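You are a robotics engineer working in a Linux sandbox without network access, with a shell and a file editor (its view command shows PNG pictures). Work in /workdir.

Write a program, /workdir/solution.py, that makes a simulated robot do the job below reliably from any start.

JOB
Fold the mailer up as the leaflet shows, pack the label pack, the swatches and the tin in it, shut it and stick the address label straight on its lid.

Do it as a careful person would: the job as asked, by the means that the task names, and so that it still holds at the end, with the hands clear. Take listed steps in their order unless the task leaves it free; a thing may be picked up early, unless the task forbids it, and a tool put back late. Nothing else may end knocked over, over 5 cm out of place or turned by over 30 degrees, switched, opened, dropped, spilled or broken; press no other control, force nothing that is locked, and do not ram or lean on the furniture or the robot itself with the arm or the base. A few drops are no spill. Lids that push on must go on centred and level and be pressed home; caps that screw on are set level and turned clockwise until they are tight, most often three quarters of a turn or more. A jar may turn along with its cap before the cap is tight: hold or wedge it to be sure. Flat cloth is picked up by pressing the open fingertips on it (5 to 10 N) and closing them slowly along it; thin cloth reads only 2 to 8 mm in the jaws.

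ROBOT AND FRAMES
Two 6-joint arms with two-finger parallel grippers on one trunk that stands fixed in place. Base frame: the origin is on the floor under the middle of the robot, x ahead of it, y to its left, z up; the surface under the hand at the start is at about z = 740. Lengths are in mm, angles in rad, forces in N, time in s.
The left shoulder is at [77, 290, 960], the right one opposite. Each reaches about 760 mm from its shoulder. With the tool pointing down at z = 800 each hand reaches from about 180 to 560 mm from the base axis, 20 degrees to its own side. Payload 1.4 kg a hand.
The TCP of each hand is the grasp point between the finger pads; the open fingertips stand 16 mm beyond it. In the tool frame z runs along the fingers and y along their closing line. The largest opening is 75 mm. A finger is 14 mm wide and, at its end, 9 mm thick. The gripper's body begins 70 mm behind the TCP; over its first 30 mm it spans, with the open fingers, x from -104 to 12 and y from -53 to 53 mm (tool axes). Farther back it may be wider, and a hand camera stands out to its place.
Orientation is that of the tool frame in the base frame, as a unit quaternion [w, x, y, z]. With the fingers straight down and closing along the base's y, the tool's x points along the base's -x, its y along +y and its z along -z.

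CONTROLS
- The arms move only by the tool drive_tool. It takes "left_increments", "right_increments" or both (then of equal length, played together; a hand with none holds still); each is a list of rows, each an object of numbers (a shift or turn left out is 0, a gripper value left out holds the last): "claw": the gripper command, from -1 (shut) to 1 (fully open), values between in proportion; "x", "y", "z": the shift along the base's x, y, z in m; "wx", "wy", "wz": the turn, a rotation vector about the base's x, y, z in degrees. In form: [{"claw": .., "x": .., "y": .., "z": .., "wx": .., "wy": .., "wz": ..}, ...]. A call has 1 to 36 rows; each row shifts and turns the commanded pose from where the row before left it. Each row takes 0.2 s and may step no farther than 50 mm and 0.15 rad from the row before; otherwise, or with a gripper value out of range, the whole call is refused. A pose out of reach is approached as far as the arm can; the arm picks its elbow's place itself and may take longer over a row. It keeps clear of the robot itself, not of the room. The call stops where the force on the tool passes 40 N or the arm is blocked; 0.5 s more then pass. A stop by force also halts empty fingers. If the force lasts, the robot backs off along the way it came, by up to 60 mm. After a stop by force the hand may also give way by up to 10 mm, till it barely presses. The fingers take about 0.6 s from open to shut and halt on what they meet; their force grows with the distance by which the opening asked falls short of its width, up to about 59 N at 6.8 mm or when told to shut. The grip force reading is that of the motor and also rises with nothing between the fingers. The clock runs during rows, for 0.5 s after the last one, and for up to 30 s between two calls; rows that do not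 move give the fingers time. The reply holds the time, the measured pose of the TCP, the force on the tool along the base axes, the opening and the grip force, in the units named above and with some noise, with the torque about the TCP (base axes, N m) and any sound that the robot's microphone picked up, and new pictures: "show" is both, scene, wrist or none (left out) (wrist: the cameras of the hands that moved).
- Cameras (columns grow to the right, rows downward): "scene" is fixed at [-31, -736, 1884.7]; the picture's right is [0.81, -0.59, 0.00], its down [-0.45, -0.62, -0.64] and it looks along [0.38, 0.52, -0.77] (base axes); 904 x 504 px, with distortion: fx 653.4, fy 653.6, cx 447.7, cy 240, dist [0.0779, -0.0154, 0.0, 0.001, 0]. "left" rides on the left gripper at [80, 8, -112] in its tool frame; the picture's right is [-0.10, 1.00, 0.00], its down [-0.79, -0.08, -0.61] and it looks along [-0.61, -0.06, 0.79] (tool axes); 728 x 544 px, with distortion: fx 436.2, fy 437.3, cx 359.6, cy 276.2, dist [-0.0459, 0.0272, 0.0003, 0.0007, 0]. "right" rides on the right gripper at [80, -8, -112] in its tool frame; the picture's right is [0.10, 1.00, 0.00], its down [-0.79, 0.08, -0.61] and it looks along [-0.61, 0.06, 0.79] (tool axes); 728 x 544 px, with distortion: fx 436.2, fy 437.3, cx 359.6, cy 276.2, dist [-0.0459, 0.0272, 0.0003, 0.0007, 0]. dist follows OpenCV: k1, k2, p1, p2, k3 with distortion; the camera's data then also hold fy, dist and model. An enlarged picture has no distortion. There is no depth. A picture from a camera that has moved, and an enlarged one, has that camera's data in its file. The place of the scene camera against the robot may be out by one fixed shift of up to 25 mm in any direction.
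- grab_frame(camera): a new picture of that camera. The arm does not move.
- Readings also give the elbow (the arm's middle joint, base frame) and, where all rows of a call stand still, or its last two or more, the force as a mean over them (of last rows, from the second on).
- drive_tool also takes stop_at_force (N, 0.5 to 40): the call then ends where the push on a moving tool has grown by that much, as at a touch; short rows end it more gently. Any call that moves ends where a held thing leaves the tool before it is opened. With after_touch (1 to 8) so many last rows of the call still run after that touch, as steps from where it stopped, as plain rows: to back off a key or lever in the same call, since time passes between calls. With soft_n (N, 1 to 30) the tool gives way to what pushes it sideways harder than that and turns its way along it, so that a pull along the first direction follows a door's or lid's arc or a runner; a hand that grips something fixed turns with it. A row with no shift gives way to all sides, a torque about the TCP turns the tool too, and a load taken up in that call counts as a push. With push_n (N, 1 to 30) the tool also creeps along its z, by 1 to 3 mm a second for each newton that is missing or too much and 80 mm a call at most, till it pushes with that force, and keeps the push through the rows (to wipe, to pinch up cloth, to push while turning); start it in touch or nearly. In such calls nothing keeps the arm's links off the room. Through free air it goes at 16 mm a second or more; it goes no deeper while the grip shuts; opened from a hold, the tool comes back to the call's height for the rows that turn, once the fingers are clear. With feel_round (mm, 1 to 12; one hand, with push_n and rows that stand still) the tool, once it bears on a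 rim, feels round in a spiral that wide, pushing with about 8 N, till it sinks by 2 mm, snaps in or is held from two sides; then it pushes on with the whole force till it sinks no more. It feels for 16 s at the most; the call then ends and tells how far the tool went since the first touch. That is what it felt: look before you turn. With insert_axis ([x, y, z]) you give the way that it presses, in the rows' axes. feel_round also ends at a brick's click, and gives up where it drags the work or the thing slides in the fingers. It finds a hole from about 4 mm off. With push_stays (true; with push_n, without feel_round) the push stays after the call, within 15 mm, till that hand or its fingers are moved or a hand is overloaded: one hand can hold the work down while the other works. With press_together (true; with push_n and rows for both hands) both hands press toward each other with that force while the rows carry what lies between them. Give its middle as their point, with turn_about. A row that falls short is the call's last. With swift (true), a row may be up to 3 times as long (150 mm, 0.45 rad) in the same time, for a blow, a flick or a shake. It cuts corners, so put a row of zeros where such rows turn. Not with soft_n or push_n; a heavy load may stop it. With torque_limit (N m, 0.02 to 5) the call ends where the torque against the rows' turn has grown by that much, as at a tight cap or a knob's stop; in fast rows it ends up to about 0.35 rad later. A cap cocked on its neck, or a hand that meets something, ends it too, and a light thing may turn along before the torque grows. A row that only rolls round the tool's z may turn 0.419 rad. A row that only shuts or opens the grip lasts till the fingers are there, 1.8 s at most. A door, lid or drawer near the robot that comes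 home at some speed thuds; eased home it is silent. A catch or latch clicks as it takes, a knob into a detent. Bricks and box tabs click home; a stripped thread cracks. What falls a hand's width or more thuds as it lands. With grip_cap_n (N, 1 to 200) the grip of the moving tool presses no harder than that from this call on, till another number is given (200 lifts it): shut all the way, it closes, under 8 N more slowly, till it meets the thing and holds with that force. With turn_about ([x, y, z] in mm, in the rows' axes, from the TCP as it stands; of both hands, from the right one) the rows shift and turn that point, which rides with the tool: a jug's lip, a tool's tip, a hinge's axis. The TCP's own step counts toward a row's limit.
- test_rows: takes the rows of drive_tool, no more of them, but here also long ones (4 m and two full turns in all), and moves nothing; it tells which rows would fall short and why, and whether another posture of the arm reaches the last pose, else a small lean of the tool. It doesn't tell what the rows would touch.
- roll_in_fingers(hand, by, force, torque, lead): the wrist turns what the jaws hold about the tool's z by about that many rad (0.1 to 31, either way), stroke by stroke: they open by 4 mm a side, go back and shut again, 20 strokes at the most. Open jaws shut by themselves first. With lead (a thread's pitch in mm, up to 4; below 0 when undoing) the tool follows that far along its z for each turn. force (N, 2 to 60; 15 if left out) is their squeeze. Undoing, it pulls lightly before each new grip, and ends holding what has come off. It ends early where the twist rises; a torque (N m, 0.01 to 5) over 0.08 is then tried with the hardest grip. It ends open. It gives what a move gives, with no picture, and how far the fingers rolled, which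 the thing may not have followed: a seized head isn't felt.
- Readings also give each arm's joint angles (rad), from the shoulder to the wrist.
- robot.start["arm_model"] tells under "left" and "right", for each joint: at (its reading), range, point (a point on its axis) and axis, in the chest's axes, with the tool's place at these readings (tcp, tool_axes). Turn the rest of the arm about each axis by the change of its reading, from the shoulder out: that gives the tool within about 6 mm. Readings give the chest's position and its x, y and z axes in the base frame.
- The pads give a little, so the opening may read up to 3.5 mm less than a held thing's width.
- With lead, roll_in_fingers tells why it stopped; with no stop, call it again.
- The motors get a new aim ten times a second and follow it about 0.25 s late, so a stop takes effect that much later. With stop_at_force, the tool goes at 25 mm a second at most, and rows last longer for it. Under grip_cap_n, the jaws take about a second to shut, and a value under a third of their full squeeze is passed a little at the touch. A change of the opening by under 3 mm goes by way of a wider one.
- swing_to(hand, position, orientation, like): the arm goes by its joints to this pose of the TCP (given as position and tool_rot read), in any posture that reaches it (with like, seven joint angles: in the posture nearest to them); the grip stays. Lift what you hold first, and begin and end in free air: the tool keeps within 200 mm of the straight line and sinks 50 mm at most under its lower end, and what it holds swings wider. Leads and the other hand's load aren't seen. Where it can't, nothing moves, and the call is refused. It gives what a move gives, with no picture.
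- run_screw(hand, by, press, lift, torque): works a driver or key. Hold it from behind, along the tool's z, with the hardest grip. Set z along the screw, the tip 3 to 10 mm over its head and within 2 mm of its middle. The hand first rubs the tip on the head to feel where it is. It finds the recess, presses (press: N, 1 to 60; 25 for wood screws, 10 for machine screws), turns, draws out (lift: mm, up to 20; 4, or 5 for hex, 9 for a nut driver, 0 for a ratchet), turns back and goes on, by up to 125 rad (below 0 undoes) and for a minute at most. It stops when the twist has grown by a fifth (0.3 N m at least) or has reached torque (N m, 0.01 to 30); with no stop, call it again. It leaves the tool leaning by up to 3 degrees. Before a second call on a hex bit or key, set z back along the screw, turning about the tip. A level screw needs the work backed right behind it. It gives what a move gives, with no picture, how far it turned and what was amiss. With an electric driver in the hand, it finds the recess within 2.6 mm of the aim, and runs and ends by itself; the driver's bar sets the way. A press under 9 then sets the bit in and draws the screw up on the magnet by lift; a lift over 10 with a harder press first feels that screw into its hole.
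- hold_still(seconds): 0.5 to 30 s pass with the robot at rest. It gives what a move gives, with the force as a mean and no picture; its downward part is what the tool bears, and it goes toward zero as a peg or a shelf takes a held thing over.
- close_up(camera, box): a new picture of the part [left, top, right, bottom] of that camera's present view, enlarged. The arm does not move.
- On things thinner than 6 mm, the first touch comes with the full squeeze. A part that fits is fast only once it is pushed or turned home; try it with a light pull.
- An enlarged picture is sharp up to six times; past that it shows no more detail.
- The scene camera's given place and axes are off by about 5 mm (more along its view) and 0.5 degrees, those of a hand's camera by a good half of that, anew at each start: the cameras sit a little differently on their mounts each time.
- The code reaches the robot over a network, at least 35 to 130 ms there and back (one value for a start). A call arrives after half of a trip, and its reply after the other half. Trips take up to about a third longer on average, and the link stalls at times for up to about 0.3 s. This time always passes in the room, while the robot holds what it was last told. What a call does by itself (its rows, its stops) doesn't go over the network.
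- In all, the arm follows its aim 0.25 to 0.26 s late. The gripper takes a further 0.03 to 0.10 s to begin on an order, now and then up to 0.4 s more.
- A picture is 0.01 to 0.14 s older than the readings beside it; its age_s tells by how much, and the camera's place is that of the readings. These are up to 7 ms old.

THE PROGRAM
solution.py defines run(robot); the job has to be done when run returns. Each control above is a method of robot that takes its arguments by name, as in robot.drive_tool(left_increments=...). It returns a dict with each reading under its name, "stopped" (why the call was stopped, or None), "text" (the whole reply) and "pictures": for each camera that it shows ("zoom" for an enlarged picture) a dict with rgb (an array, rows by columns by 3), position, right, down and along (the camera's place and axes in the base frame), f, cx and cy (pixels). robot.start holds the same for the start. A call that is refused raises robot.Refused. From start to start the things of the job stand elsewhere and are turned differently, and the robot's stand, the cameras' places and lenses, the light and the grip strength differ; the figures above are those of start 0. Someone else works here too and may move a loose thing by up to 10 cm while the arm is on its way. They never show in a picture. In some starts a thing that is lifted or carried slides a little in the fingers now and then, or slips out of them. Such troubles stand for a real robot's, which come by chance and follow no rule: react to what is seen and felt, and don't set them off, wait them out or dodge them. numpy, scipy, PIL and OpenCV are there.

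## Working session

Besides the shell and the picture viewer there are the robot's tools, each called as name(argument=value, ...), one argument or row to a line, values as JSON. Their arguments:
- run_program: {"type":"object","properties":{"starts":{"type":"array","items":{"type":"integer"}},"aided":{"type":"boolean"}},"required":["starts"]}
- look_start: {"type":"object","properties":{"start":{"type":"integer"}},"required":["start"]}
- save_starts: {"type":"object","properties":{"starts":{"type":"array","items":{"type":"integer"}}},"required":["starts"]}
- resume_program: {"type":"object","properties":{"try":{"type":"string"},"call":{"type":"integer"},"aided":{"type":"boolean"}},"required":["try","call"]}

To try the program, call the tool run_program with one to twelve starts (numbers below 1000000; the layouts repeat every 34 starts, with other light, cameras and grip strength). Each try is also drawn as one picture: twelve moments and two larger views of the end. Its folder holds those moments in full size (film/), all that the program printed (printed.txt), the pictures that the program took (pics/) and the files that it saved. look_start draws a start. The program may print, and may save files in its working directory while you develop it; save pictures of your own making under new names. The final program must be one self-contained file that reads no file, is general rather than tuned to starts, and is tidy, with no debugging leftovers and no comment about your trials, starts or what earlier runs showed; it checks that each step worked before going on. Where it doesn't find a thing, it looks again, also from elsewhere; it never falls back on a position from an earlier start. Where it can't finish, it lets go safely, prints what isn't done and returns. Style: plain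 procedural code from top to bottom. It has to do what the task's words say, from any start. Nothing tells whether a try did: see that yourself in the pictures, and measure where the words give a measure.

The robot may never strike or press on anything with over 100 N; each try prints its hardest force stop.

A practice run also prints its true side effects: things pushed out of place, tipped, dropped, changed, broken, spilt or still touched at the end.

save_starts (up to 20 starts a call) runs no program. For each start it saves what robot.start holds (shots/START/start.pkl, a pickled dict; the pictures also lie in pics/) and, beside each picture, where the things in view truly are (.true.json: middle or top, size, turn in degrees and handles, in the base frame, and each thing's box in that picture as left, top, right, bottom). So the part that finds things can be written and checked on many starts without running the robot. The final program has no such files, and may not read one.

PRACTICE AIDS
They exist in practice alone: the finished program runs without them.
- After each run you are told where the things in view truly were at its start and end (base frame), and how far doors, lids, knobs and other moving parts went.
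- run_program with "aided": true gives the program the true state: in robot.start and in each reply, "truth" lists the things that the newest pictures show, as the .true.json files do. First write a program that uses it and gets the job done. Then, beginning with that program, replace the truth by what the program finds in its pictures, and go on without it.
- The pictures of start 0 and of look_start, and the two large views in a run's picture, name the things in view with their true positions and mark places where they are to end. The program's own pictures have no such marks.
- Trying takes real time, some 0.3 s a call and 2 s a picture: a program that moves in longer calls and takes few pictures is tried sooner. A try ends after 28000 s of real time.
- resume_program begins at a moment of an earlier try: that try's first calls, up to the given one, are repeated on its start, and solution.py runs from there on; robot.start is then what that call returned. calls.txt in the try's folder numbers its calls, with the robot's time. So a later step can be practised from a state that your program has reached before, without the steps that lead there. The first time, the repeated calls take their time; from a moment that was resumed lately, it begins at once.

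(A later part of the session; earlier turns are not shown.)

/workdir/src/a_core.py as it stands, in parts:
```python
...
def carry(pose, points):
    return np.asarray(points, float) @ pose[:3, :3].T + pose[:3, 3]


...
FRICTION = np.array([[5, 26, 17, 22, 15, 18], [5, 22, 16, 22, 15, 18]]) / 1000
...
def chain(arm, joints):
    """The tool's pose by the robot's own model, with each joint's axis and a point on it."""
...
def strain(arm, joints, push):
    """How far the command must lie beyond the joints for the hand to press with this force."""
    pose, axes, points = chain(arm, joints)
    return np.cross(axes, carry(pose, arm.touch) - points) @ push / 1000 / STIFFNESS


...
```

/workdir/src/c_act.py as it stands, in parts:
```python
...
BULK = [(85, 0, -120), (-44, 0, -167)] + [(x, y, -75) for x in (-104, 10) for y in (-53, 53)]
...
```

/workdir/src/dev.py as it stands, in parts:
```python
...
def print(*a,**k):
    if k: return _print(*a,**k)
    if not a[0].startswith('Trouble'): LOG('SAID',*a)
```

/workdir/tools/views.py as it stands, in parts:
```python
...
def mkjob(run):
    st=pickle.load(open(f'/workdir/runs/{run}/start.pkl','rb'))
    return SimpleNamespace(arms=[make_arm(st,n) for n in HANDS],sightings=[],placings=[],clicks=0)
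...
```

```bash
cd /workdir; cat tools/rc.py; cat tools/views.py; cat src/dev.py | sed -n 1,174p | cut -c1-170 | head -120
```

```text
"""rc.py RUN FROM TO [hand]: tip place, error and force in the box frame of the last observation"""
exec(open('/workdir/tools/views.py').read())
def every(p):
    f=open(p,'rb')
    try:
        while 1: yield pickle.load(f)
    except EOFError: return
run=glob.glob(f'/workdir/runs/{sys.argv[1]}*')[0]; a,b=map(int,sys.argv[2:4])
S=[s for s in every(run+'/states.pkl') if s[0]<=a] if os.path.exists(run+'/states.pkl') else []
if S: I=inverse(S[-1][3])
else: I=inverse(flat(*eval(os.environ['BOX'])))
rows={}
for n,name,cmd,aim,q,lag,push,F,M,P in every(run+'/rec.pkl'):
    if a<=n<=b and (len(sys.argv)<5 or name[0]==sys.argv[4]): rows.setdefault(n,{})[name]=f'{name[0]} tip{carry(I@P,TIP*Z).round().astype(int)} push{(I[:3,:3]@push).round().astype(int)} F{(I[:3,:3]@F).round().astype(int)} w{cmd:.1f}'
for n,r in rows.items(): print(n,'  '.join(r.values()))
"""exec this: loads src, gives load(run) -> (start, job, views)"""
import pickle,glob,sys,time,os,numpy as np
exec(''.join(open(f).read() for f in sorted(glob.glob('/workdir/src/[a-w]_*.py'))))
np.set_printoptions(suppress=True,linewidth=200,precision=1)
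def LOG(*a): print(*a)
def MARK(*a): pass
def records(run):
    f=open(f'/workdir/runs/{run}/views.pkl','rb'); out=[]
    try:
        while 1: out.append(pickle.load(f))
    except EOFError: return out
def mkjob(run):
    st=pickle.load(open(f'/workdir/runs/{run}/start.pkl','rb'))
    return SimpleNamespace(arms=[make_arm(st,n) for n in HANDS],sightings=[],placings=[],clicks=0)
def mkview(job,r,errors=False):
    pic=dict(r['picture'],rgb=cv2.imdecode(r['png'],1))
    for a,s in zip(job.arms,r['arms']):
        a.joints,a.lag,a.width=s['joints'],s['lag'],s['width']; a.aim=a.joints
        if errors: a.error=s['error']
        a.pose=true_pose(a,a.joints,a.lag)
    job.robot=SimpleNamespace(grab_frame=lambda camera:{'pictures':{camera:pic}})
    v=hand_view(job,job.arms[r['name']=='right']); v.rec=r; return v
def sheet(ims,cols,size,path='/workdir/v/a.png'):
    ims=[cv2.resize(i,size,interpolation=cv2.INTER_AREA) for i in ims]; ims+=[ims[0]*0]*(-len(ims)%cols)
    cv2.imwrite(path,np.vstack([np.hstack(ims[i:i+cols]) for i in range(0,len(ims),cols)])[:,:,::-1])
import pickle, time, glob, os
np.set_printoptions(suppress=True, linewidth=220, precision=1)
KNOWN=set()
class Spy:
    def __init__(s, robot, n=0):
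        s.r=robot; s.n=n; s.start=robot.start; s.Refused=robot.Refused; s.truth={}; s.last=None; s.t=0; s.pic=0; s.seen=[]; s.fresh=False; s.recent=[]
    def known(s,l):
        k=re.sub(r'[-\d.]+','',l)[:25]; r=k in KNOWN; KNOWN.add(k); return r
    def __getattr__(s, k):
        f=getattr(s.r,k)
        def g(**kw):
            s.n+=1; r=f(**kw); s.last=r; s.t=r.get('time',s.t); s.pic+=bool(r.get('pictures'))
            if r.get('truth') and r.get('pictures'): s.truth={**s.truth,**{t['name'].replace('mailer ',''):t for t in r['truth']}}; s.seen=[t['name'].replace('mailer ',''
            if k=='drive_tool': s.recent=[]
            for l in r['text'].split('\n'):
                if l.strip() and not l.startswith(('truth','time','left_','right_','chest','picture','pics')) and (k=='drive_tool' and any(w in l for w in('thud','crack',
            return r
        return g
SPY=None; DRY=False
def LOG(*a):
    with open('log.txt','a') as f: print(f'[{SPY.n} {SPY.t:.0f}s]',*a,file=f)
SHORT={'front wall':'F','back wall':'B','lid':'L','tuck flap':'T'}
for s_,c_ in(('left','l'),('right','r')):
    for n_,k_ in(('front ear','fe'),('back ear','be'),('outer wall','O'),('wall top','P'),('inner wall','I'),('lid wing','W')): SHORT[s_+' '+n_]=c_+k_
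def ANG(job=None):
    t=SPY.truth; o=' '.join(f"{k}{'=' if n in SPY.seen else '~'}{t[n]['now']:.0f}" for n,k in SHORT.items() if n in t and abs(t[n]['now'])>0.6)
    if 'mailer' in t: o+=f" box={[int(x) for x in t['mailer']['centre']]},{t['mailer']['yaw']:.0f},t{t['mailer']['tilt']}"
    return o
def ST(job,tag,*arms):
    o=''
    for a in arms:
        I=inverse(job.box); p=carry(I@a.pose,TIP*Z); o+=f' {a.name[0]}:tip{p} err{p-carry(I@a.goal,TIP*Z)} F{I[:3,:3]@a.force} w{a.width:.0f}'
    LOG(tag,o,ANG() if getattr(SPY,'fresh',0) is True else ''); SPY.fresh=False
def SNAP(job,tag,cams=('scene',),at=(0,40,30),size=260):
    for c in cams:
        if c=='scene':
            p=job.scene; C=camera_pose(p); P=carry(job.box,at); uv=project(p,C,P); w=size*p['f']/np.linalg.norm(P-C[:3,3])
            b=[max(0,int(uv[0]-w)),max(0,int(uv[1]-w*.56)),min(903,int(uv[0]+w)),min(503,int(uv[1]+w*.56))]
            im=SPY.close_up(camera='scene',box=b)['pictures']['zoom']['rgb']
        else: im=SPY.grab_frame(camera=c)['pictures'][c]['rgb']
        im=im[:,:,::-1].copy(); cv2.putText(im,f'{SPY.n} {tag}',(5,28),0,1,(0,0,255),2); cv2.imwrite(f's{SPY.n:04d}_{tag}_{c}.jpg',im)
_tr=take_readings
def take_readings(job,reply):
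    _tr(job,reply)
    with open('rec.pkl','ab') as f:
        for a in job.arms:
            if hasattr(a,'aim') and a.name+'_moment' in reply: pickle.dump((SPY.n,a.name,a.width,a.aim.copy(),a.joints.copy(),a.lag.copy(),a.push.copy(),a.force.copy(),np
def TPOSE(job,name,z=TABLE):
    m=SPY.truth[name]; return job.D@flat(*m['centre'][:2],m['yaw'],z)
TN={'front':'front wall','back':'back wall','lid':'lid','tuck':'tuck flap'}
for s_,w_ in((-1,'left'),(1,'right')):
    for k_,n_ in(('front ear','front ear'),('back ear','back ear'),('outer','outer wall'),('top','wall top'),('inner','inner wall'),('wing','lid wing')): TN[k_,s_]=w_+' '
MARKS=True; PICS=()
def MARK(job,tag,*arms):
    if not MARKS: return
    if PICS: SNAP(job,str(tag).replace(' ',''),[a.name if c=='hand' else c for c in PICS for a in arms[:1]])
    else: SPY.grab_frame(camera='scene')
    ST(job,tag,*arms)
def short(k): return k if isinstance(k,str) else ''.join(w[0] for w in k[0].split())+'-+'[k[1]>0]
def CHECK(job,box,angles,share,expected):
    SPY.fresh=False; T=SPY.truth; seen=set(SPY.recent); SPY.recent=[]
    with open('states.pkl','ab') as f: pickle.dump((SPY.n,dict(T),job.D,box,angles,seen),f)
    o=f'==> ({box[0,3]:.0f},{box[1,3]:.0f},{yaw_of(box):.0f}) sh{share:.2f}'
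    if 'mailer' in seen:
        d=inverse(TPOSE(job,'mailer'))@box
        if np.abs(d[:2,3]).max()>2.5 or abs(yaw_of(d))>1.4: o+=f' OFF{d[:2,3]} {yaw_of(d):.1f} t{T["mailer"]["tilt"]}'
    for k in FOLDS:
        t=T[TN[k]]['now'] if TN[k] in seen else None; off=t is not None and abs(t-angles[k])>4
        if off or k in(expected or {}) and (len(expected)<9 or abs(angles[k]-job.angles[k])>4): o+=f' {short(k)}:{angles[k]:.0f}'+(f'!{t:.0f}' if off else '')
    LOG(o)
_ob=observe
def observe(job,expected=None):
    global TAG
    TAG=('observe',expected or {},dict(job.angles),job.box.copy())
    if not DRY: _ob(job,expected); TAG=''; return
    free=[a for a in job.arms if not a.push.any()]
    for a in free: a.opening=75
    look_from(job,REST,*free); job.angles.update(expected or {})
    if job.angles['front']==0 and getattr(job,'dry',0): job.box=job.first
_sb=slide_blank
def slide_blank(job,*a,**k): job.dry=1; _sb(job,*a,**k)
_sl=see_label
def see_label(job):
    global TAG,fit_label
    if DRY: fit_label=lambda v,p,hanging=0:(p,1)
    TAG='label'; p=_sl(job); TAG=''
    if 'address label' in SPY.truth and not DRY: d=inverse(TPOSE(job,'address label',815))@p; LOG('label vs truth',d[:3,3],round((yaw_of(d)+90)%180-90,1))
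    return p
def ZOOM(job,tag,arm,at,size):
    p=SPY.grab_frame(camera=arm.name)['pictures'][arm.name]; C=arm.pose@lens_of(arm); P=carry(job.box,at); uv=project(p,C,P); w=size*p['f']/np.linalg.norm(P-C[:3,3])
    if DRY: return
    b=[max(0,int(uv[0]-w)),max(0,int(uv[1]-w*.75)),min(727,int(uv[0]+w)),min(543,int(uv[1]+w*.75))]
    im=SPY.close_up(camera=arm.name,box=b)['pictures']['zoom']['rgb'][:,:,::-1].copy(); cv2.putText(im,f'{SPY.n} {tag}',(5,28),0,1,(0,0,255),2); cv2.imwrite(f's{SPY.n:04d
def LAB(job):
    T=SPY.truth; t=T.get('address label')
    if t and not DRY and 'lid' in T: m=T['mailer']; LOG('   label-goal',carry(inverse(flat(*T['lid']['centre'][:2],m['yaw'])),np.array(t['centre']))-(20,0,0),round((t['ya
_las=look_at_spot
def look_at_spot(job):
    global TAG
    TAG='hang' if job.arms[1].opening<1 else 'end'; v=_las(job); TAG=''
    if not DRY: ZOOM(job,'spot',job.arms[0],(20,10,70),85)
    return v
_hv=hand_view
TAG=''
def hand_view(job,arm):
    v=_hv(job,arm)
    if not DRY:
        p={k:x for k,x in v.picture.items() if k!='rgb'}
        with open('views.pkl','ab') as f:
            pickle.dump(dict(n=SPY.n,tag=TAG,name=arm.name,png=cv2.imencode('.png',v.picture['rgb'])[1],picture=p,truth=dict(SPY.truth),seen=list(SPY.seen),
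                arms=[dict(joints=a.joints.copy(),lag=a.lag.copy(),width=a.width,error=a.error.copy()) for a in job.arms],box=getattr(job,'box',None),angles=dict(getattr(
    return v

def DUMP(job,tag):
    pickle.dump({k:v for k,v in job.__dict__.items() if k not in('robot','reply','sightings')},open(tag+'.pkl','wb'))
_survey=survey
def survey(job):
    job.scene=job.robot.start['pictures']['scene']
    if DRY:
        for a in job.arms: take_over(job,a)
```

```bash
cd /workdir; cat > /tmp/t1.py <<'E'
exec(open('/workdir/tools/views.py').read())
def every(p):
    f=open(p,'rb')
    try:
        while 1: yield pickle.load(f)
    except EOFError: return
import re
for run,calls in (('095_start75',(113,114,131,132,147,148,169,170,185,186,207,208,221,222,243,244)),('095_start76',(278,279,297,298))):
    job=mkjob(run)
    for n,name,cmd,aim,q,lag,push,F,M,P in every('/workdir/runs/'+run+'/rec.pkl'):
        if n in calls and (name=='left')==(run[-1]=='5'):
            a=job.arms[name=='right']
            c=chain(a,aim+lag*np.where(lag>0,FRICTION[1],FRICTION[0])+strain(a,aim,push))[0]
            now=chain(a,q)
            print(n,name,'now tcp',now[0][:3,3].round(),'lens',carry(now[0],BULK[0]).round(),'z',now[0][:3,2].round(2),'| cmd lens',carry(c,BULK[0]).round(),'tcp',c[:3,3].round(), 'q',np.array2string(q,precision=2))
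E
python3 -W ignore /tmp/t1.py; sed -n 140,215p src/d_fold.py
```

```text
113 left now tcp [313.  32. 759.] lens [207.  39. 861.] z [ 0.2 -0.  -1. ] | cmd lens [196.  55. 836.] tcp [296.  58. 728.] q [0.78 0.62 1.93 0.42 1.67 0.75]
114 left now tcp [310.  35. 757.] lens [205.  40. 859.] z [ 0.2 -0.  -1. ] | cmd lens [207. -63. 803.] tcp [310. -15. 710.] q [0.78 0.63 1.93 0.42 1.67 0.75]
131 left now tcp [311.  20. 759.] lens [205.  27. 861.] z [ 0.2 -0.1 -1. ] | cmd lens [190.  40. 838.] tcp [287.  40. 728.] q [0.8  0.64 1.89 0.44 1.67 0.78]
132 left now tcp [310.  21. 759.] lens [205.  27. 861.] z [ 0.2 -0.  -1. ] | cmd lens [208. -75. 799.] tcp [310. -25. 707.] q [0.8  0.65 1.89 0.44 1.67 0.78]
147 left now tcp [307.   5. 761.] lens [195.  10. 856.] z [ 0.2 -0.1 -1. ] | cmd lens [181.  30. 832.] tcp [284.  35. 727.] q [0.85 0.63 1.91 0.39 1.72 0.85]
148 left now tcp [307.   5. 761.] lens [195.  10. 856.] z [ 0.2 -0.1 -1. ] | cmd lens [181.  30. 832.] tcp [284.  35. 727.] q [0.85 0.63 1.91 0.39 1.72 0.85]
169 left now tcp [316.  28. 759.] lens [209.  36. 860.] z [ 0.2 -0.  -1. ] | cmd lens [196.  51. 836.] tcp [295.  52. 728.] q [0.79 0.64 1.91 0.42 1.68 0.73]
170 left now tcp [313.  31. 757.] lens [207.  38. 859.] z [ 0.2 -0.  -1. ] | cmd lens [207. -61. 805.] tcp [311. -15. 711.] q [0.79 0.64 1.92 0.43 1.68 0.73]
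185 left now tcp [314.  16. 759.] lens [201.  23. 854.] z [ 0.3 -0.  -1. ] | cmd lens [188.  42. 830.] tcp [293.  45. 727.] q [0.83 0.63 1.92 0.38 1.73 0.79]
186 left now tcp [313.  16. 759.] lens [201.  23. 853.] z [ 0.3 -0.  -1. ] | cmd lens [197. -73. 799.] tcp [304. -28. 709.] q [0.83 0.63 1.93 0.38 1.73 0.79]
207 left now tcp [315.  29. 759.] lens [208.  36. 860.] z [ 0.2 -0.  -1. ] | cmd lens [195.  50. 836.] tcp [295.  51. 728.] q [0.78 0.63 1.91 0.42 1.68 0.74]
208 left now tcp [312.  31. 757.] lens [206.  38. 859.] z [ 0.2 -0.  -1. ] | cmd lens [208. -62. 803.] tcp [311. -15. 710.] q [0.79 0.63 1.92 0.43 1.68 0.74]
221 left now tcp [312.  16. 760.] lens [199.  22. 853.] z [ 0.3 -0.  -1. ] | cmd lens [184.  38. 830.] tcp [289.  42. 727.] q [0.83 0.62 1.94 0.38 1.74 0.8 ]
222 left now tcp [312.  16. 760.] lens [199.  22. 853.] z [ 0.3 -0.  -1. ] | cmd lens [197. -71. 799.] tcp [305. -25. 710.] q [0.83 0.62 1.94 0.38 1.74 0.8 ]
243 left now tcp [314.  29. 759.] lens [207.  36. 860.] z [ 0.2 -0.  -1. ] | cmd lens [193.  48. 836.] tcp [293.  51. 728.] q [0.79 0.63 1.92 0.42 1.68 0.75]
244 left now tcp [311.  29. 758.] lens [205.  36. 860.] z [ 0.2 -0.  -1. ] | cmd lens [207. -63. 803.] tcp [310. -16. 710.] q [0.79 0.63 1.92 0.43 1.68 0.75]
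278 right now tcp [ 228. -170.  854.] lens [ 205. -312.  885.] z [ 0.1  0.7 -0.7] | cmd lens [ 206. -306.  881.] tcp [ 228. -164.  855.] q [ 0.32 -0.4   2.75  0.39  0.93 -0.96]
279 right now tcp [ 221. -171.  783.] lens [ 199. -312.  815.] z [ 0.1  0.7 -0.7] | cmd lens [ 195. -311.  796.] tcp [ 216. -169.  764.] q [ 0.33 -0.04  2.91 -0.1   0.93 -0.95]
297 right now tcp [ 227. -171.  851.] lens [ 205. -313.  883.] z [ 0.1  0.7 -0.7] | cmd lens [ 208. -308.  881.] tcp [ 230. -165.  855.] q [ 0.31 -0.38  2.74  0.4   0.92 -0.98]
298 right now tcp [ 221. -171.  775.] lens [ 200. -313.  808.] z [ 0.1  0.7 -0.7] | cmd lens [ 197. -312.  796.] tcp [ 218. -170.  764.] q [ 0.32  0.02  2.91 -0.15  0.92 -0.96]
            panel_pose("front", {"front": 90})) @ hand((side * 52, -59, 38), 90 + side * 90, side * 28 * X)

    pose = grip(job.angles["front"])
    go_above(job, arm, pose, 45, 70)
    move(job, arm, point(pose, speed=60), within=2.5)
    move(job, arm, point(pose, 0), grip_cap_n=200)
    move(job, arm, [grip(89), point(grip(89), push=-5 * Z), point(grip(89), push=-10 * Z)])


def let_go(job, arm, opening=40):
    move(job, arm, [point(arm.goal, push=arm.push / 3), point(arm.goal)])
    move(job, arm, [point(arm.goal, opening), point(arm.goal), shift(z=75) @ arm.goal], grip_cap_n=200)
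    arm.touch = TIP * Z


def carry_box(job, goal):
    """Take the upright front wall between the fingers and slide the mailer to another place."""
    side = 1 if job.box[0, 0] < -0.5 else -1
    arm = arm_at(job, side)
    places = course(job.box, goal, job.bulge * abs(wrap(yaw_of(goal) - yaw_of(job.box))) / 90)
    grip = inverse(job.box) @ within_reach(arm, lambda lean: [
        place @ hand((side * 30, -59, 40), 90 + side * 90, side * lean * X) for place in places[::3]])[0]
    go_above(job, arm, job.box @ grip, 45, 70)
    move(job, arm, point(job.box @ grip, speed=60), within=2.5)
    move(job, arm, point(job.box @ grip, 0), grip_cap_n=200)
    move(job, arm, [shift(z=1) @ place @ grip for place in places[1:]], within=3)
    move(job, arm, [point(goal @ grip, 40), point(goal @ grip), shift(z=70) @ goal @ grip])
    job.box = goal


def pinch_side(job, side):
    pinch_up(job, arm_at(job, side), np.array([side * 228.2, 0, 0]), side * X, 90, span=66, angle=40)
    return {("inner", side): job.angles["inner", side] + 10}


def pinch_back_ear(job, side):
    pinch_up(job, arm_at(job, side), np.array([side * 149.3, 82, 0]), side * X, 90, span=60)
    return {("back ear", side): job.angles["back ear", side] + 10}


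def lay_back_ear(job, side):
    hold_base(job, -side)
    lay_over(job, arm_at(job, side), np.array([side * 95, 85, CARD / 2]), side * X, (54.3, 58), 90,
             job.angles["back ear", side], 165)
    let_up(job, arm_at(job, -side))
    return {("back ear", side): 90}


def fold_front_ear(job, side):
    """Push the ear round its upright crease with one finger, then squeeze it against the wall."""
    arm, other = arm_at(job, side), arm_at(job, -side)
    start = job.angles["front ear", side]

    def way(angle, radius, opening):
        along = np.array([side * np.cos(np.radians(angle)), np.sin(np.radians(angle)), 0])
        edge = np.array([side * 95, -59, 16]) + along * radius
        middle = edge + side * 7 * X - Y * (opening / 2 + np.interp(angle, [60, 120], [10, -1]))
        return placed(job, hand(middle, 90 + side * 90, side * 41 * X), opening)

    path = [way(min(start, 0) - 35, 45, 0), way(min(start, 0), 37, 0), way(0, 42, 0), way(30, 41, 0), way(50, 39, 0),
            way(52, 38, 20), way(54, 38, 40), way(56, 38, 60), way(80, 38, 60), way(105, 37, 60), way(130, 36, 60)]
    squeezed = hand((side * 72, -57, 16), 90 + side * 90, side * 41 * X)
    grip_front(job, other, -side)
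    go_above(job, arm, path[0].pose, 0, 80)
    move(job, arm, point(path[0].pose, speed=70), within=3)
    move(job, arm, path[1:5], speed=70)
    MARK(job,'50',arm)
    move(job, arm, path[5:], speed=70)
    MARK(job,'130',arm)
    move(job, arm, [placed(job, shift(y=-8) @ squeezed, 44), placed(job, shift(y=-2) @ squeezed, 28),
                    placed(job, squeezed, 14), placed(job, squeezed, 6), placed(job, squeezed)])
    MARK(job,'squeezed',arm)
    move(job, arm, [placed(job, shift(y=-2) @ squeezed, 28), path[-1], path[-2], path[-3], path[-4],
                    shift(z=80) @ path[-4].pose])
    let_go(job, other)
    return {("front ear", side): 90}
```

```bash
cd /workdir; cat dr; ls tools; cat tools/dry.py | cut -c1-220; sed -n 120,174p src/dev.py | cut -c1-200
```

```text
#!/bin/bash
cd /workdir; export OMP_NUM_THREADS=1
for n in "$@"; do (JOB=/workdir/v/job$n.pkl python3 -W ignore tools/dry.py $n 2>&1 | grep -E '!!|EXC|time|rror|Trouble' | sed 's/STAGES.//' | tail -12 > /tmp/dr$n.txt) & done; wait
for n in "$@"; do echo "# $n"; cat /tmp/dr$n.txt; done
a1.py
a2.py
a3.py
a4.py
a5.py
a6.py
dry.py
ed.py
est.py
fchk.py
feas.py
geo.py
geo2.py
grasps.py
hang.py
lay.py
moved.py
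opt.py
outline.py
overview.py
plan.py
poses.py
rc.py
reach.py
rec.py
sheet.py
surv.py
testest.py
top.py
views.py
"""Kinematic dry run of solution.py: reach, joint limits, table and hand-hand clearance."""
import sys,pickle,json,os,copy,numpy as np
from scipy.spatial import cKDTree
s=int(sys.argv[1]) if len(sys.argv)>1 else 7
G={'__name__':'sol'};exec(compile(open('/workdir/solution.py').read(),'solution.py','exec'),G);globals().update({k:v for k,v in G.items() if not k.startswith('__')})
st=pickle.load(open(f'/workdir/shots/{s}/start.pkl','rb'))
st['truth']=json.load(open(f'/workdir/shots/{s}/pics/000_scene.true.json'))['things']
def cloud(a,q,w):
    T,ax,pt=chain(a,q);P=[]
    for b in gripper_blocks(w):
        for i in range(len(b)):
            for j in range(i): P.append(np.linspace(b[i],b[j],7))
    P=[np.c_[carry(T,np.vstack(P)),np.zeros(sum(map(len,P)))]]
    def cap(p,q,r): P.append(np.c_[np.linspace(p,q,10),np.full(10,r)])
    cap(carry(T,[-44,0,-110]),carry(T,[-44,0,-175]),30);cap(carry(T,[0,0,-120]),carry(T,[80,0,-120]),8);cap(carry(T,[82,0,-120]),carry(T,[83,0,-120]),20)
    wc=carry(T,[-44,0,-167]);o=unit(np.cross(ax[3],unit(pt[3]-wc)));o*=np.sign(o@(pt[4]-wc))
    cap(wc,wc+o*62,35);cap(wc,pt[3],38);cap(pt[3],pt[2]+Z*40,40);cap(pt[2],pt[1],42)
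    return np.vstack(P)
FEED=None
if 'JOB' in os.environ: FEED=inverse(pickle.load(open(os.environ['JOB'],'rb'))['things']['address label']@shift(0,30,-75))
class Mock:
    class Refused(Exception): pass
    def __init__(m):
        m.start=st;m.a={h:make_arm(st,h) for h in HANDS};m.q={h:m.a[h].zero.copy() for h in HANDS};m.c={h:m.a[h].zero.copy() for h in HANDS};m.T={h:m.a[h].tool.copy() for h in HANDS};m.w={h:75. for h in HANDS};m.t=0;m.n=
    def rep(m,**k):
        r={'stopped':None,'text':'','time':m.t,'pictures':{}}
        for h in HANDS:
            T=chain(m.a[h],m.q[h])[0];x,y,z,w=Rotation.from_matrix(T[:3,:3]).as_quat()
            r.update({h+'_position':list(T[:3,3]),h+'_tool_rot':[w,x,y,z],h+'_joint angles':list(np.insert(m.q[h],2,0)),h+'_width':max(m.w[h],2),h+'_wrist_force':[0,0,0],h+'_grasp_force':0,h+'_moment':[0,0,0]})
        r.update(k);return r
    def sync(m):
        job=G.get('DRYJOB')
        if job:
            for a in job.arms: m.q[a.name]=a.joints.copy();m.c[a.name]=a.command.copy();m.T[a.name]=chain(a,a.command)[0];m.w[a.name]=a.opening
            G['DRYJOB']=None
    def swing_to(m,hand,position,orientation): m.sync();m.T[hand]=chain(m.a[hand],m.q[hand])[0];return m.rep()
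    def drive_tool(m,**k):
        import traceback;fn='/'.join(f.name for f in traceback.extract_stack() if f.name not in('<module>','run','move','send','g','drive_tool','swing','work','attempt','fold'));m.sync();n=len(k.get('left_increments') or
        for i in range(n):
            for h in HANDS:
                if h+'_increments' in k:
                    r=k[h+'_increments'][i];T=m.T[h];m.T[h]=T=frame(rotation(np.radians([r['wx'],r['wy'],r['wz']]))@T[:3,:3],T[:3,3]+1000*np.array([r['x'],r['y'],r['z']]));m.w[h]=(r['claw']+1)*37.5
                    m.c[h],e=solve(m.a[h],T,m.c[h]);m.q[h]=np.clip(m.q[h],m.c[h]-FRICTION[1],m.c[h]+FRICTION[0])
                    mg=np.minimum(m.c[h]-m.a[h].limits[:,0],m.a[h].limits[:,1]-m.c[h]);mg[2]=min(m.c[h][2]-0.35,3.05-m.c[h][2])
                    if mg.min()<0.08: lim=f' LIMIT {h} j{mg.argmin()+1} {mg.min():.2f}'
            m.t+=.2
            if i%2==0 or i==n-1:
                A,B=[cloud(m.a[h],m.q[h],m.w[h]) for h in HANDS]
                A2,B2=A[::3],B[::3];D=(np.linalg.norm(A2[:,None,:3]-B2[None,:,:3],axis=2)-A2[:,None,3]-B2[None,:,3]);d=D.min()
                if d<dm: dm=d;ij=np.unravel_index(D.argmin(),D.shape);wh=' '.join(str(np.round(carry(inverse(chain(m.a[h],m.q[h])[0]),C[k,:3])).astype(int)) for h,C,k in zip(HANDS,(A2,B2),ij))
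                for h,C in zip(HANDS,(A,B)):
                    body=np.linalg.norm(C[:,:3]-chain(m.a[h],m.q[h])[0][:3,3],axis=1)>50
                    zm=min(zm,(C[body,2]-C[body,3]).min()-740)
                    pl=((C[:,0]-C[:,3]<140)&(C[:,2]-C[:,3]<905)&(C[:,2]+C[:,3]>850))[:-10]
                    if pl.any(): lim+=' PLATE'
                    tr=(np.abs(carry(chain(m.a[h],m.c[h])[0],BULK))-TRUNK).max(1).min()
                    if tr<16: lim=f' TRUNK {h} {tr:.0f}'
                    if FEED is not None and 'peel' not in fn:
                        Q=np.abs(carry(FEED,C[:,:3]))-(60,59,75); g=(np.linalg.norm(np.maximum(Q,0),axis=1)-C[:,3]).min()
                        if g<12: lim=f' FEEDER {h} {g:.0f}'
        m.t+=.6
        if dm<24 or (zm<8 and 'pinch_up' not in fn) or lim: G['LOG'](f'!! {fn} hands {dm:.0f} {wh if dm<24 else str()} table {zm:.0f}{lim[:30]}')
        return m.rep()
    def hold_still(m,**k): return m.rep()
    def grab_frame(m,camera): return {'text':'','pictures':{camera:dict(st['pictures'][camera],rgb=st['pictures'][camera]['rgb']*0)}}
    def close_up(m,camera,box): return {'text':'','pictures':{'zoom':dict(st['pictures'][camera],rgb=st['pictures'][camera]['rgb']*0)}}
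os.makedirs(f'/tmp/dry{s}',exist_ok=True);os.chdir(f'/tmp/dry{s}');os.system(f'rm -f /tmp/dry{s}/*')
G['DRY']=True;G['STIFFNESS']=STIFFNESS*float(os.environ.get('HARD',1e6))
m=Mock()
try: G['run'](m)
finally:
    os.system("grep '!!' log.txt | cut -c1-150 | tail -30; tail -1 log.txt | cut -c1-60");print('time',round(m.t))
        for a in job.arms: take_over(job,a)
        j=pickle.load(open(os.environ['JOB'],'rb')); job.__dict__.update({k:v for k,v in j.items() if k not in('arms','angles')}); job.D=np.eye(4); job.third=flat(np.clip(job.edge+64,385,405),0,-90); 
    pickle.dump(dict(job.robot.start),open('start.pkl','wb'))
    _survey(job); m=SPY.truth.get('mailer'); job.D=job.box@inverse(flat(*m['centre'][:2],m['yaw'])) if m else np.eye(4)
    LOG('survey',len(job.sightings),'edge',job.edge,'first',job.first[:2,3],round(yaw_of(job.first)),job.bulge,'second',job.second[:2,3],round(yaw_of(job.second)),
        [round(float(np.linalg.norm((TPOSE(job,n)-job.things[n])[:2,3]))) for n in THINGS if n in SPY.truth])
    DUMP(job,'job')
_seek=seek
def seek(job,arm,name):
    global TAG
    TAG='seek '+name; r=True if DRY else _seek(job,arm,name); TAG=''
    if not r: LOG('SEEK FAILED',name)
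    return r
_li=look_inside
def look_inside(job,arm,name):
    global TAG
    TAG='inside '+name; r=_li(job,arm,name); TAG=''
    if DRY: job.things[name]=job.box; return True
    if name in SPY.truth: LOG('   truly',carry(inverse(TPOSE(job,'mailer')),TPOSE(job,name,SPY.truth[name]['centre'][2])[:3,3]))
    return r
_ho=holds
def holds(arm,name): return True if DRY else _ho(arm,name)
_ls=lock_side
def lock_side(job,side): return _ls(job,side) or DRY
SIDEVIEW=True; RESUME=None
def SIDE(job,tag):
    r=job.arms[1]; P=inverse(label_spot(job))@r.pose; f=sorted((carry(P,(0,k*r.width/2,TIP)) for k in (-1,1)),key=lambda p:p[1]+p[2])
    LOG(tag,'under',f[0],'upper',f[1],'F',job.box[:3,:3].T@r.force)
    if SIDEVIEW and not DRY:
        ZOOM(job,tag,r,(20,-25,72),48)
def resumed(robot):
    run,n=RESUME; job=SimpleNamespace(robot=robot,**pickle.load(open(f'/workdir/runs/{run}/job.pkl','rb'))); job.roll=None
    f=open(f'/workdir/runs/{run}/states.pkl','rb')
    try:
        while 1:
            r=pickle.load(f)
            if r[0]<=n: job.box,job.angles=r[3],r[4]
    except EOFError: pass
    job.locked=[1,-1]; job.packed=list(PACKED); take_readings(job,robot.start)
    for a in job.arms: take_over(job,a)
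    observe(job,{'lid':job.angles['lid']}); LOG(ANG()); label_lid(job)
_run=run
def run(robot):
    import traceback
    global SPY,MARKS,print
    SPY=Spy(robot); MARKS=not DRY and 'truth' in robot.start
    try: (resumed if RESUME else _run)(SPY)
    except Exception as e:
        LOG('EXC',repr(e)[:200],[(f.name,f.line[:50]) for f in traceback.extract_tb(e.__traceback__)[-3:]])
        if DRY: raise
    if not DRY: SPY.grab_frame(camera='scene'); LOG('END',ANG())
_print=print
def print(*a,**k):
    if k: return _print(*a,**k)
    if not a[0].startswith('Trouble'): LOG('SAID',*a)
```

```bash
cd /workdir; cat src/e_lid.py; awk -F'[[ ]' '$2>=500 && $2<=660' runs/095_start68/log.txt | cut -c1-220
```

```text
# ---------------------------------------------------------------- shutting the lid

def crease_wings(job):
    """Both hands take a wing each and bend it forward, so that the two turns cancel."""
    def grip(side, angle):
        upright = panel_pose("lid", {"back": 90})
        pose = inverse(upright) @ hand(carry(upright, (side * 121, 190, CARD / 2)), 90 + side * 90, side * 56 * X)
        return job.box @ panel_pose(("wing", side), {**job.angles, ("wing", side): angle}) @ pose

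    def both(make_path):
        return [item for side in (-1, 1) for item in (arm_at(job, side), make_path(side))]

    start = {side: job.angles["wing", side] for side in (-1, 1)}
    for arm in job.arms:
        arm.opening = 36
    swing(job, *both(lambda side: grip(side, start[side]) @ shift(z=-42)))
    move(job, *both(lambda side: point(grip(side, start[side]), speed=70)), within=2.5, grip_cap_n=200)
    move(job, *both(lambda side: point(grip(side, start[side]), 0)))
    MARK(job,'gripped',*job.arms)
    move(job, *both(lambda side: [grip(side, angle) for angle in np.linspace(start[side], 73, 5)[1:]]))
    MARK(job,'bent',*job.arms)
    move(job, *both(lambda side: [grip(side, 58), grip(side, 40), point(grip(side, 40), 36), point(grip(side, 40)),
                                  grip(side, 40) @ shift(z=-50)]))
    return {("wing", -1): 35, ("wing", 1): 35, "lid": 0}


def wing_way(job, side, wing, lid, clamp=0.0, back_off=0.0):
    upright = panel_pose("lid", {"back": 90})
    panel = panel_pose(("wing", side), {"back": 90, ("wing", side): wing})
    tilt = np.interp(lid, [84, 140, 180], [-12, -23, -55]) + np.interp(wing, [40, 85], [12, 0])
    pose = turn(Z, -side * 4) @ turn(X, tilt) @ hand((0, 0, 0), 90 + side * 90, side * 50 * X)
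    corners = carry(pose, [(x, y, TIP) for x in (-7, 7) for y in (-17, 17)])
    corner = corners[np.argmin(corners @ (side * X + Y))]
    place = carry(panel, (side * 127, 207, -back_off))
    lowered = panel_pose("lid", {"back": job.angles["back"], "lid": lid - job.angles["back"]}) @ inverse(upright)
    tipped = lid - job.angles["back"] - job.angles["lid"]
    push = (panel[:3, 2] * min(2.5, (wing - job.angles["wing", side]) / 14) - side * clamp * X
            - Z * clamp * 0.55 * np.sin(np.radians(lid)) - Y * spring(175, tipped) / 150)
    return placed(job, lowered @ shift(*place - corner) @ pose, 27, lowered[:3, :3] @ push * (not back_off))


def lower_wings(job, end=146):
    """One fingertip of each hand folds a wing in till the other bears on its crease. The hands
    then draw the lid down between them, till the side walls hold the wings."""
    def way(*values):
        return wing_way(job, *values)

    def both(make_path):
        return [item for side in (-1, 1) for item in (arm_at(job, side), make_path(side))]

    lid = job.angles["back"] + job.angles["lid"]
    for arm in job.arms:
        arm.opening = 27
    swing(job, *both(lambda side: shift(*job.box[:3, 0] * side * 40) @ way(side, job.angles["wing", side], lid, 0, 12).pose))
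    move(job, *both(lambda side: way(side, job.angles["wing", side], lid, 0, 12)), within=2.5)
    move(job, *both(lambda side: [way(side, wing, lid) for wing in np.linspace(job.angles["wing", side], 93, 5)[1:]]), speed=60)
    MARK(job,'in',*job.arms)
    move(job, *both(lambda side: [way(side, 94, lid, 3), way(side, 94, lid, 7)]), speed=60)
    MARK(job,'clamp',*job.arms)
    for angle in np.linspace(lid, end, 5)[1:]:
        move(job, *both(lambda side: way(side, 94, angle, 7)), speed=60)
        MARK(job,round(angle),*job.arms)
    end -= 18
    move(job, *both(lambda side: [way(side, 94, end, 7), way(side, 94, end, 2), way(side, 90, end, 0, 12),
                                  way(side, 90, end, 0, 12).pose @ shift(z=-40)]), speed=60)
    return {("wing", -1): 87, ("wing", 1): 87, "lid": 42}


def fold_tuck(job):
    """The left hand holds the lid across a wing. The right one pushes the tuck over with one
    finger and squeezes it against the lid."""
    left, right = job.arms
    lid = panel_pose("lid", job.angles) @ shift(0, 236.4, CARD / 2) @ turn(X, -90)

    def way(angle, radius, opening, pressing=1):
        along, normal = direction(Y, 90 + angle), direction(Y, 180 + angle)
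        finger = along * radius - normal * CARD / 2 + Y * np.interp(angle, [70, 110], [6.5, 0])
        pose = (shift(*finger + 18 * X) @ turn(X, np.interp(angle, [0, 50, 100], [24, 14, 0]))
                @ hand(Y * opening / 2 + 4 * Z, 180, 36 * X))
        return placed(job, lid @ pose, opening, lid[:3, :3] @ normal * pressing * spring(164, max(angle, 0)) / radius)

    def squeezing(forward, opening, press=0):
        return placed(job, lid @ hand((18, -forward, -29), 180, 36 * X), opening, -press * Z)

    grip = job.box @ lid @ hand((-75, 0, -46), 0, -68 * X)
    path = [way(-20, 46, 0), way(-5, 43, 0), way(25, 45, 0, 1.4), way(45, 52, 0, 1.6), way(60, 49, 0, 1.5),
            way(65, 45, 20, 1.3), way(70, 42, 40), way(76, 40, 60), way(95, 38, 60), way(115, 37, 60), way(133, 36, 60)]
    left.opening, right.opening = 36, 0
    swing(job, left, grip @ shift(z=-85), right, shift(0, -140, 45) @ path[0].pose)
    move(job, left, grip, right, [shift(z=40) @ path[0].pose, path[0].pose], within=2.5, grip_cap_n=200)
    move(job, left, [point(grip, 0), point(grip), point(grip, push=-4 * Z), point(grip, push=-8 * Z)])
    MARK(job,'held',left,right)
    move(job, right, path[1:4], speed=70)
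    MARK(job,45,left,right)
    move(job, right, path[4:5], speed=70)
    MARK(job,60,left,right)
    move(job, right, path[5:], speed=70)
    MARK(job,133,left,right)
    move(job, right, [squeezing(10, 44, 2), squeezing(6, 28, 2), squeezing(4, 21, 2)])
    depth = -carry(inverse(job.box @ lid) @ right.pose, TIP * Z)[2]
    LOG('depth',round(depth,1))
    move(job, right, [squeezing(4, np.clip(0.53 * depth - 2.5, 7, 17), 2)] * 3)
    MARK(job,'squeezed',left,right)
    move(job, right, [squeezing(6, 28), squeezing(12, 50), way(133, 36, 60, 0), way(110, 37, 60, 0), way(85, 38, 60, 0),
                      shift(z=40) @ way(85, 38, 60).pose, shift(0, -160, 40) @ way(85, 38, 60).pose])
    move(job, left, [point(grip), point(grip, 36), point(grip), grip @ shift(z=-75)])
    return {"tuck": 82, "lid": 0}


def push_lid(job):
    """The open jaws straddle the lid's front edge, which draws the tuck in as the lid goes down."""
    right = job.arms[1]

    def way(rise, opening, force, gap=0.0):
        lid = panel_pose("lid", {"back": job.angles["back"], "lid": 180 - job.angles["back"] - rise})
        tilt = np.interp(rise, [0, 16, 24], [0, 22, 28]) if rise < 24 else 52 - rise
        pose = turn(X, tilt) @ hand((0, 0, 0), 180, 22 * X)
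        corner = carry(pose, (0, 0, TIP)) + carry(turn(X, tilt), (-6.5, opening / 2, -2.6))
        return placed(job, shift(*carry(lid, (0, 206, -gap)) - corner) @ pose, opening, (0, 0.3 * force, -force))

    rise = max(42, 180 - job.angles["back"] - job.angles["lid"])
    right.opening = 56
    swing(job, right, shift(0, -130, 50) @ way(rise, 56, 0, 12).pose)
    move(job, right, [shift(z=35) @ way(rise, 56, 0, 12).pose, way(rise, 56, 0, 12)], within=2)
    for opening in (26, 21, 17):
        move(job, right, [way(rise - 2, 46, 0.5), way(39, opening + 5, 1.5), way(34, opening, 2)], speed=50)
        MARK(job,34,right)
        move(job, right, [way(27, opening, 2.5), way(20, opening, 3)], speed=40)
        MARK(job,20,right)
        if right.pose[2, 3] - right.goal[2, 3] < 5.5:
            break
        move(job, right, [way(30, opening, 1), way(38, 46, 0.5), way(rise, 56, 0)], speed=40)
    else:
        raise Trouble("the tuck flap does not go in")
    move(job, right, [way(19, 42, 3), way(17, 54, 3), way(8, 54, 3.5), way(0, 54, 4)], speed=50)
    MARK(job,0,right)
    move(job, right, [way(-2, 54, 8), way(-2, 54, 12), way(-2, 54, 12)], speed=60)
    MARK(job,'pressed',right)
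    move(job, right, [way(0, 54, 3), way(5, 54, 1.5), way(12, 54, 1)], speed=20)
    move(job, right, [way(25, 54, 0), way(40, 54, 0), way(40, 54, 0, 40)], speed=30)
    return {"lid": 97, "tuck": 82}


def shift_shut_box(job, goal):
    """Take the shut mailer between the two hands and slide it to another place."""
    def both(make_path):
        return [item for side in (-1, 1) for item in (arm_at(job, side), make_path(side))]

    def way(side, box, gap=0.0, force=0.0, height=30.0):
        pose = hand((side * (104 + gap), 0, height), 90, (side * 18, -8, 0))
        return point(box @ pose, 0, -side * force * box[:3, 0])

    for arm in job.arms:
        arm.opening = 0
    swing(job, *both(lambda side: way(side, job.box, 14, 0, 100).pose))
    move(job, *both(lambda side: way(side, job.box, 14)), within=3)
    move(job, *both(lambda side: [way(side, job.box), way(side, job.box, 0, 3.5)]), speed=50)
    move(job, *both(lambda side: [way(side, between(job.box, goal, part), 0, 3.5) for part in (0.5, 1)]), speed=70)
    move(job, *both(lambda side: [way(side, goal), way(side, goal, 14), way(side, goal, 14, 0, 100)]))
    job.box = goal
[504 876s] in  r:tip[53.4 -3.6 11.3] err[ 1.4 -0.6  3.3] F[ 1.  -2.1  1.5] w47 F=89 B=84 lfe~90 lbe=90 lO=90 lP=83 lI~96 lW~-1 rfe~90 rbe=90 rO=90 rP=83 rI=96 rW=-1 box=[383, -8, 741],-91,t0
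[509 883s] inside tin (array([51.1, -7.2]), 154)
[510 886s]    truly [55.2 -5.1 11. ]
[514 888s] ==> (381,-1,-90) sh0.82
[520 898s] held  l:tip[-76.2  76.6 130.9] err[-1.2  1.2 -0.9] F[-0.9  1.6  3.2] w2 r:tip[ 17.2 110.6 219.5] err[-0.8 -0.2 -0.4] F[-0.4  0.9  0.7] w0 F=89 B=84 L=-2 lfe~90 lbe=90 lO=90 lP=83 lI=96 rfe~90 rbe~90 rO~90 rP=8
[522 900s] 45  l:tip[-74.7  74.4 130.8] err[ 0.3 -1.  -1.1] F[-1.2 -2.5  6.2] w2 r:tip[ 21.8  69.7 221.8] err[ 3.8 11.2 -1.2] F[-2.1  8.7  1.3] w0 F=89 B=84 T=20 lfe~90 lbe=90 lO=90 lP=83 lI=96 lW=2 rfe~90 rbe~90 rO~90 r
[524 901s] 60  l:tip[-74.7  74.3 130.8] err[ 0.3 -1.1 -1.1] F[-0.5 -1.6  3.3] w2 r:tip[ 19.7  60.2 218.8] err[1.7 9.1 6.8] F[1.6 0.7 4.2] w0 F=89 B=84 T=31 lfe~90 lbe=90 lO=90 lP=83 lI=96 lW=2 rfe~90 rbe~90 rO~90 rP=83 r
[526 903s] 133  l:tip[-75.1  75.3 130.2] err[-0.1 -0.1 -1.6] F[0.3 1.8 1.5] w2 r:tip[ 21.8  75.  147.7] err[  3.8  -7.  -10. ] F[ 2.3 -8.2  5.1] w60 F~89 B=84 L=9 T=134 lfe~90 lbe=90 lO=90 lP=83 lI=96 rfe~90 rbe=90 rO~90
[527 904s] depth 30.9
[528 905s]    ~ stopped in row 2 (right hand): the held thing left the tool; the commanded pose is now the measured one
[532 908s] squeezed  l:tip[-76.   72.1 130. ] err[-1.  -3.3 -1.8] F[-2.2  0.9  5.3] w2 r:tip[ 19.5  69.1 144.1] err[ 1.5 -4.9 -5.2] F[ 1.  -4.1 -1.2] w14 F~89 B=84 L=-2 T=166 lfe~90 lbe=90 lO=90 lP=83 lI=96 lW=1 rfe~90 r
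[538 918s] ==> (373,-5,-93) sh0.80 lid:-3 tuck:101
[551 940s] ==> (386,6,-93) sh0.85
[559 950s] gripped  l:tip[-119.7   73.1  132.9] err[ 1.3 -0.9  1.3] F[ 0.4 -2.   0.1] w2 r:tip[120.   73.7 127.6] err[-1.  -1.7 -3.7] F[-0.5 -2.   0. ] w2 F~89 B~84 L=-2 T~166 lfe~90 lbe=90 lO=90 lP=83 lI~96 lW=-1 rfe~90
[561 954s] bent  l:tip[-96.5  40.2 136.7] err[ 0.7 -1.6  0.4] F[-1.2 -0.8 -1.2] w2 r:tip[ 97.7  41.8 133. ] err[ 0.5  0.1 -3.4] F[ 2.4 -2.  -0.5] w2 F~89 B~84 L=-2 T=96 lfe~90 lbe=90 lO~90 lP=83 lI~96 lW=72 rfe~90 rbe=90
[566 961s] ==> (385,4,-93) sh0.84 lid:-4 w-:33 w+:37
[574 976s] in  l:tip[-94.9  50.7 140.3] err[-2.6  0.1 -3. ] F[-2.5 -3.8 -1.2] w26 r:tip[ 94.9  49.  141. ] err[ 2.6 -1.6 -2.3] F[ 2.6 -4.2 -0.7] w27 F~89 B~84 L=-2 T=96 lfe~90 lbe=90 lO~90 lP=83 lI=96 lW=88 rfe~90 rbe=90
[576 976s] clamp  l:tip[-91.5  50.7 139.6] err[ 0.1  0.1 -3.7] F[-9.  -3.   2.1] w27 r:tip[ 91.5  48.4 140.5] err[-0.1 -2.2 -2.9] F[10.6 -4.2  3.1] w27 F~89 B~84 L=-1 T=97 lfe~90 lbe=90 lO~90 lP=83 lI=96 lW=89 rfe~90 rbe
[578 978s] 98  l:tip[-90.5  24.7 131.2] err[ 1.1 -4.2 -4.7] F[-8.2  3.1  0.9] w27 r:tip[ 90.4  23.1 131.4] err[-1.1 -5.8 -4.5] F[9.1 3.3 1.3] w27 F~89 B~84 L=13 T=102 lfe~90 lbe=90 lO=90 lP=83 lI=96 lW=90 rfe~90 rbe=90 r
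[580 980s] 114  l:tip[-90.6   6.9 122.7] err[ 0.9 -3.3  0.3] F[-8.8  1.8  1.4] w27 r:tip[ 89.5   5.1 123.2] err[-2.1 -5.   0.8] F[10.4  2.5  2.2] w27 F~89 B~84 L~13 T~102 lfe~90 lbe=90 lO=90 lP=83 lI=96 lW=91 rfe~90 rbe=
[582 982s] 130  l:tip[-90.5  -5.3 109.6] err[ 0.9 -1.5  5.3] F[-9.1  1.6  0.9] w27 r:tip[ 88.9  -6.8 110.3] err[-2.6 -2.9  6. ] F[ 9.8  1.1 -0.2] w27 F~89 B~84 L~13 T~102 lfe~90 lbe=90 lO=90 lP=83 lI=96 lW=91 rfe~90 rbe=
[584 983s] 146  l:tip[-91.3 -10.2  87.3] err[0.1 1.5 5.3] F[-11.7  -0.3   3. ] w28 r:tip[ 86.  -10.2  88.4] err[-5.4  1.5  6.4] F[11.7 -0.   3.6] w27 F~89 B~84 L~13 T~102 lfe~90 lbe=90 lO=90 lP=83 lI=96 lW=91 rfe~90 rbe=
[589 991s] ==> (376,5,-94) sh0.82 lid:26 w-:84 w+:82
[596 1015s] 34  r:tip[  3.6   2.3 131.6] err[-2.9 22.2 20.5] F[-1.   3.   5.6] w30 F=90 B=86 L=28 T=150 lfe~90 lbe~90 lO~90 lP=83 lI~96 lW=81 rfe~90 rbe=90 rO~90 rP=83 rI=96 rW=80 box=[357, 3, 741],-96,t0
[598 1017s] 20  r:tip[ -1.7  -5.3 111.2] err[-8.2 23.9 19.7] F[0.6 2.5 7.2] w25 F=90 B=86 L=29 T=162 lfe~90 lbe~90 lO~90 lP=85 lI~96 lW=82 rfe~90 rbe=90 rO~90 rP=85 rI=95 rW=80 box=[336, 10, 741],-101,t0
[601 1027s] 34  r:tip[  9.  -11.3 117.4] err[2.5 6.2 5.5] F[0.3 1.7 3.5] w54 F~90 B=84 L=14 T=123 lfe~90 lbe~90 lO~90 lP=84 lI~96 lW=52 rfe~90 rbe=90 rO=90 rP=84 rI=96 rW=53 box=[318, 4, 742],-93,t0
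[603 1029s] 20  r:tip[  7.9  -7.6 114.3] err[ 1.4 19.3 21.8] F[ 2.2 -1.8 11.6] w54 F~90 B=84 L=21 T=129 lfe~90 lbe~90 lO~90 lP=84 lI~96 lW=52 rfe~90 rbe=90 rO=90 rP=84 rI=96 rW=53 box=[319, 6, 743],-94,t2
[606 1038s] 34  r:tip[ 10.6 -11.7 111.6] err[ 4.1  3.9 -0.9] F[-0.8  1.7  2.4] w56 F=90 B=84 L=17 T=107 lfe~90 lbe~90 lO~90 lP~84 lI~96 lW=52 rfe~90 rbe=90 rO=90 rP=84 rI=96 rW=53 box=[323, 4, 742],-93,t0
[608 1040s] 20  r:tip[  9.2  -8.5 108.7] err[ 2.7 16.6 15.4] F[ 4.  -1.   9.3] w56 F=90 B=84 L=21 T=113 lfe~90 lbe~90 lO~90 lP~84 lI~96 lW=52 rfe~90 rbe=90 rO=90 rP=84 rI=96 rW=52 box=[323, 6, 741],-94,t0
[609 1046s] TROUBLE push_lid () the tuck flap does not go in
[617 1053s] ==> (329,-4,-88) sh0.77 lid:-0 tuck:101 w-:54 w+:55
[628 1077s] ==> (384,-22,-91) sh0.83
[639 1092s] ==> (388,2,-92) sh0.87
[639 1092s] TROUBLE push_lid () the right hand cannot reach [ 559. -131.  982.]
[645 1098s] ==> (390,-0,-92) sh0.86 lid:0 tuck:99 w-:55 w+:52
[645 1098s] TROUBLE push_lid () the right hand cannot reach [ 561. -133.  982.]
[651 1110s] ==> (389,0,-92) sh0.87 lid:0 tuck:99 w-:51 w+:52
[651 1110s] SAID Giving up: could not shut the lid. Not done: shut it, stick the address label on.
[654 1120s] END F~90 B~84 L~21 T~98 lfe~90 lbe=90 lO=90 lP=84 lI=96 lW=52 rfe~90 rbe=90 rO=90 rP=84 rI=96 rW=52 box=[386, -6, 741],-94,t0
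```

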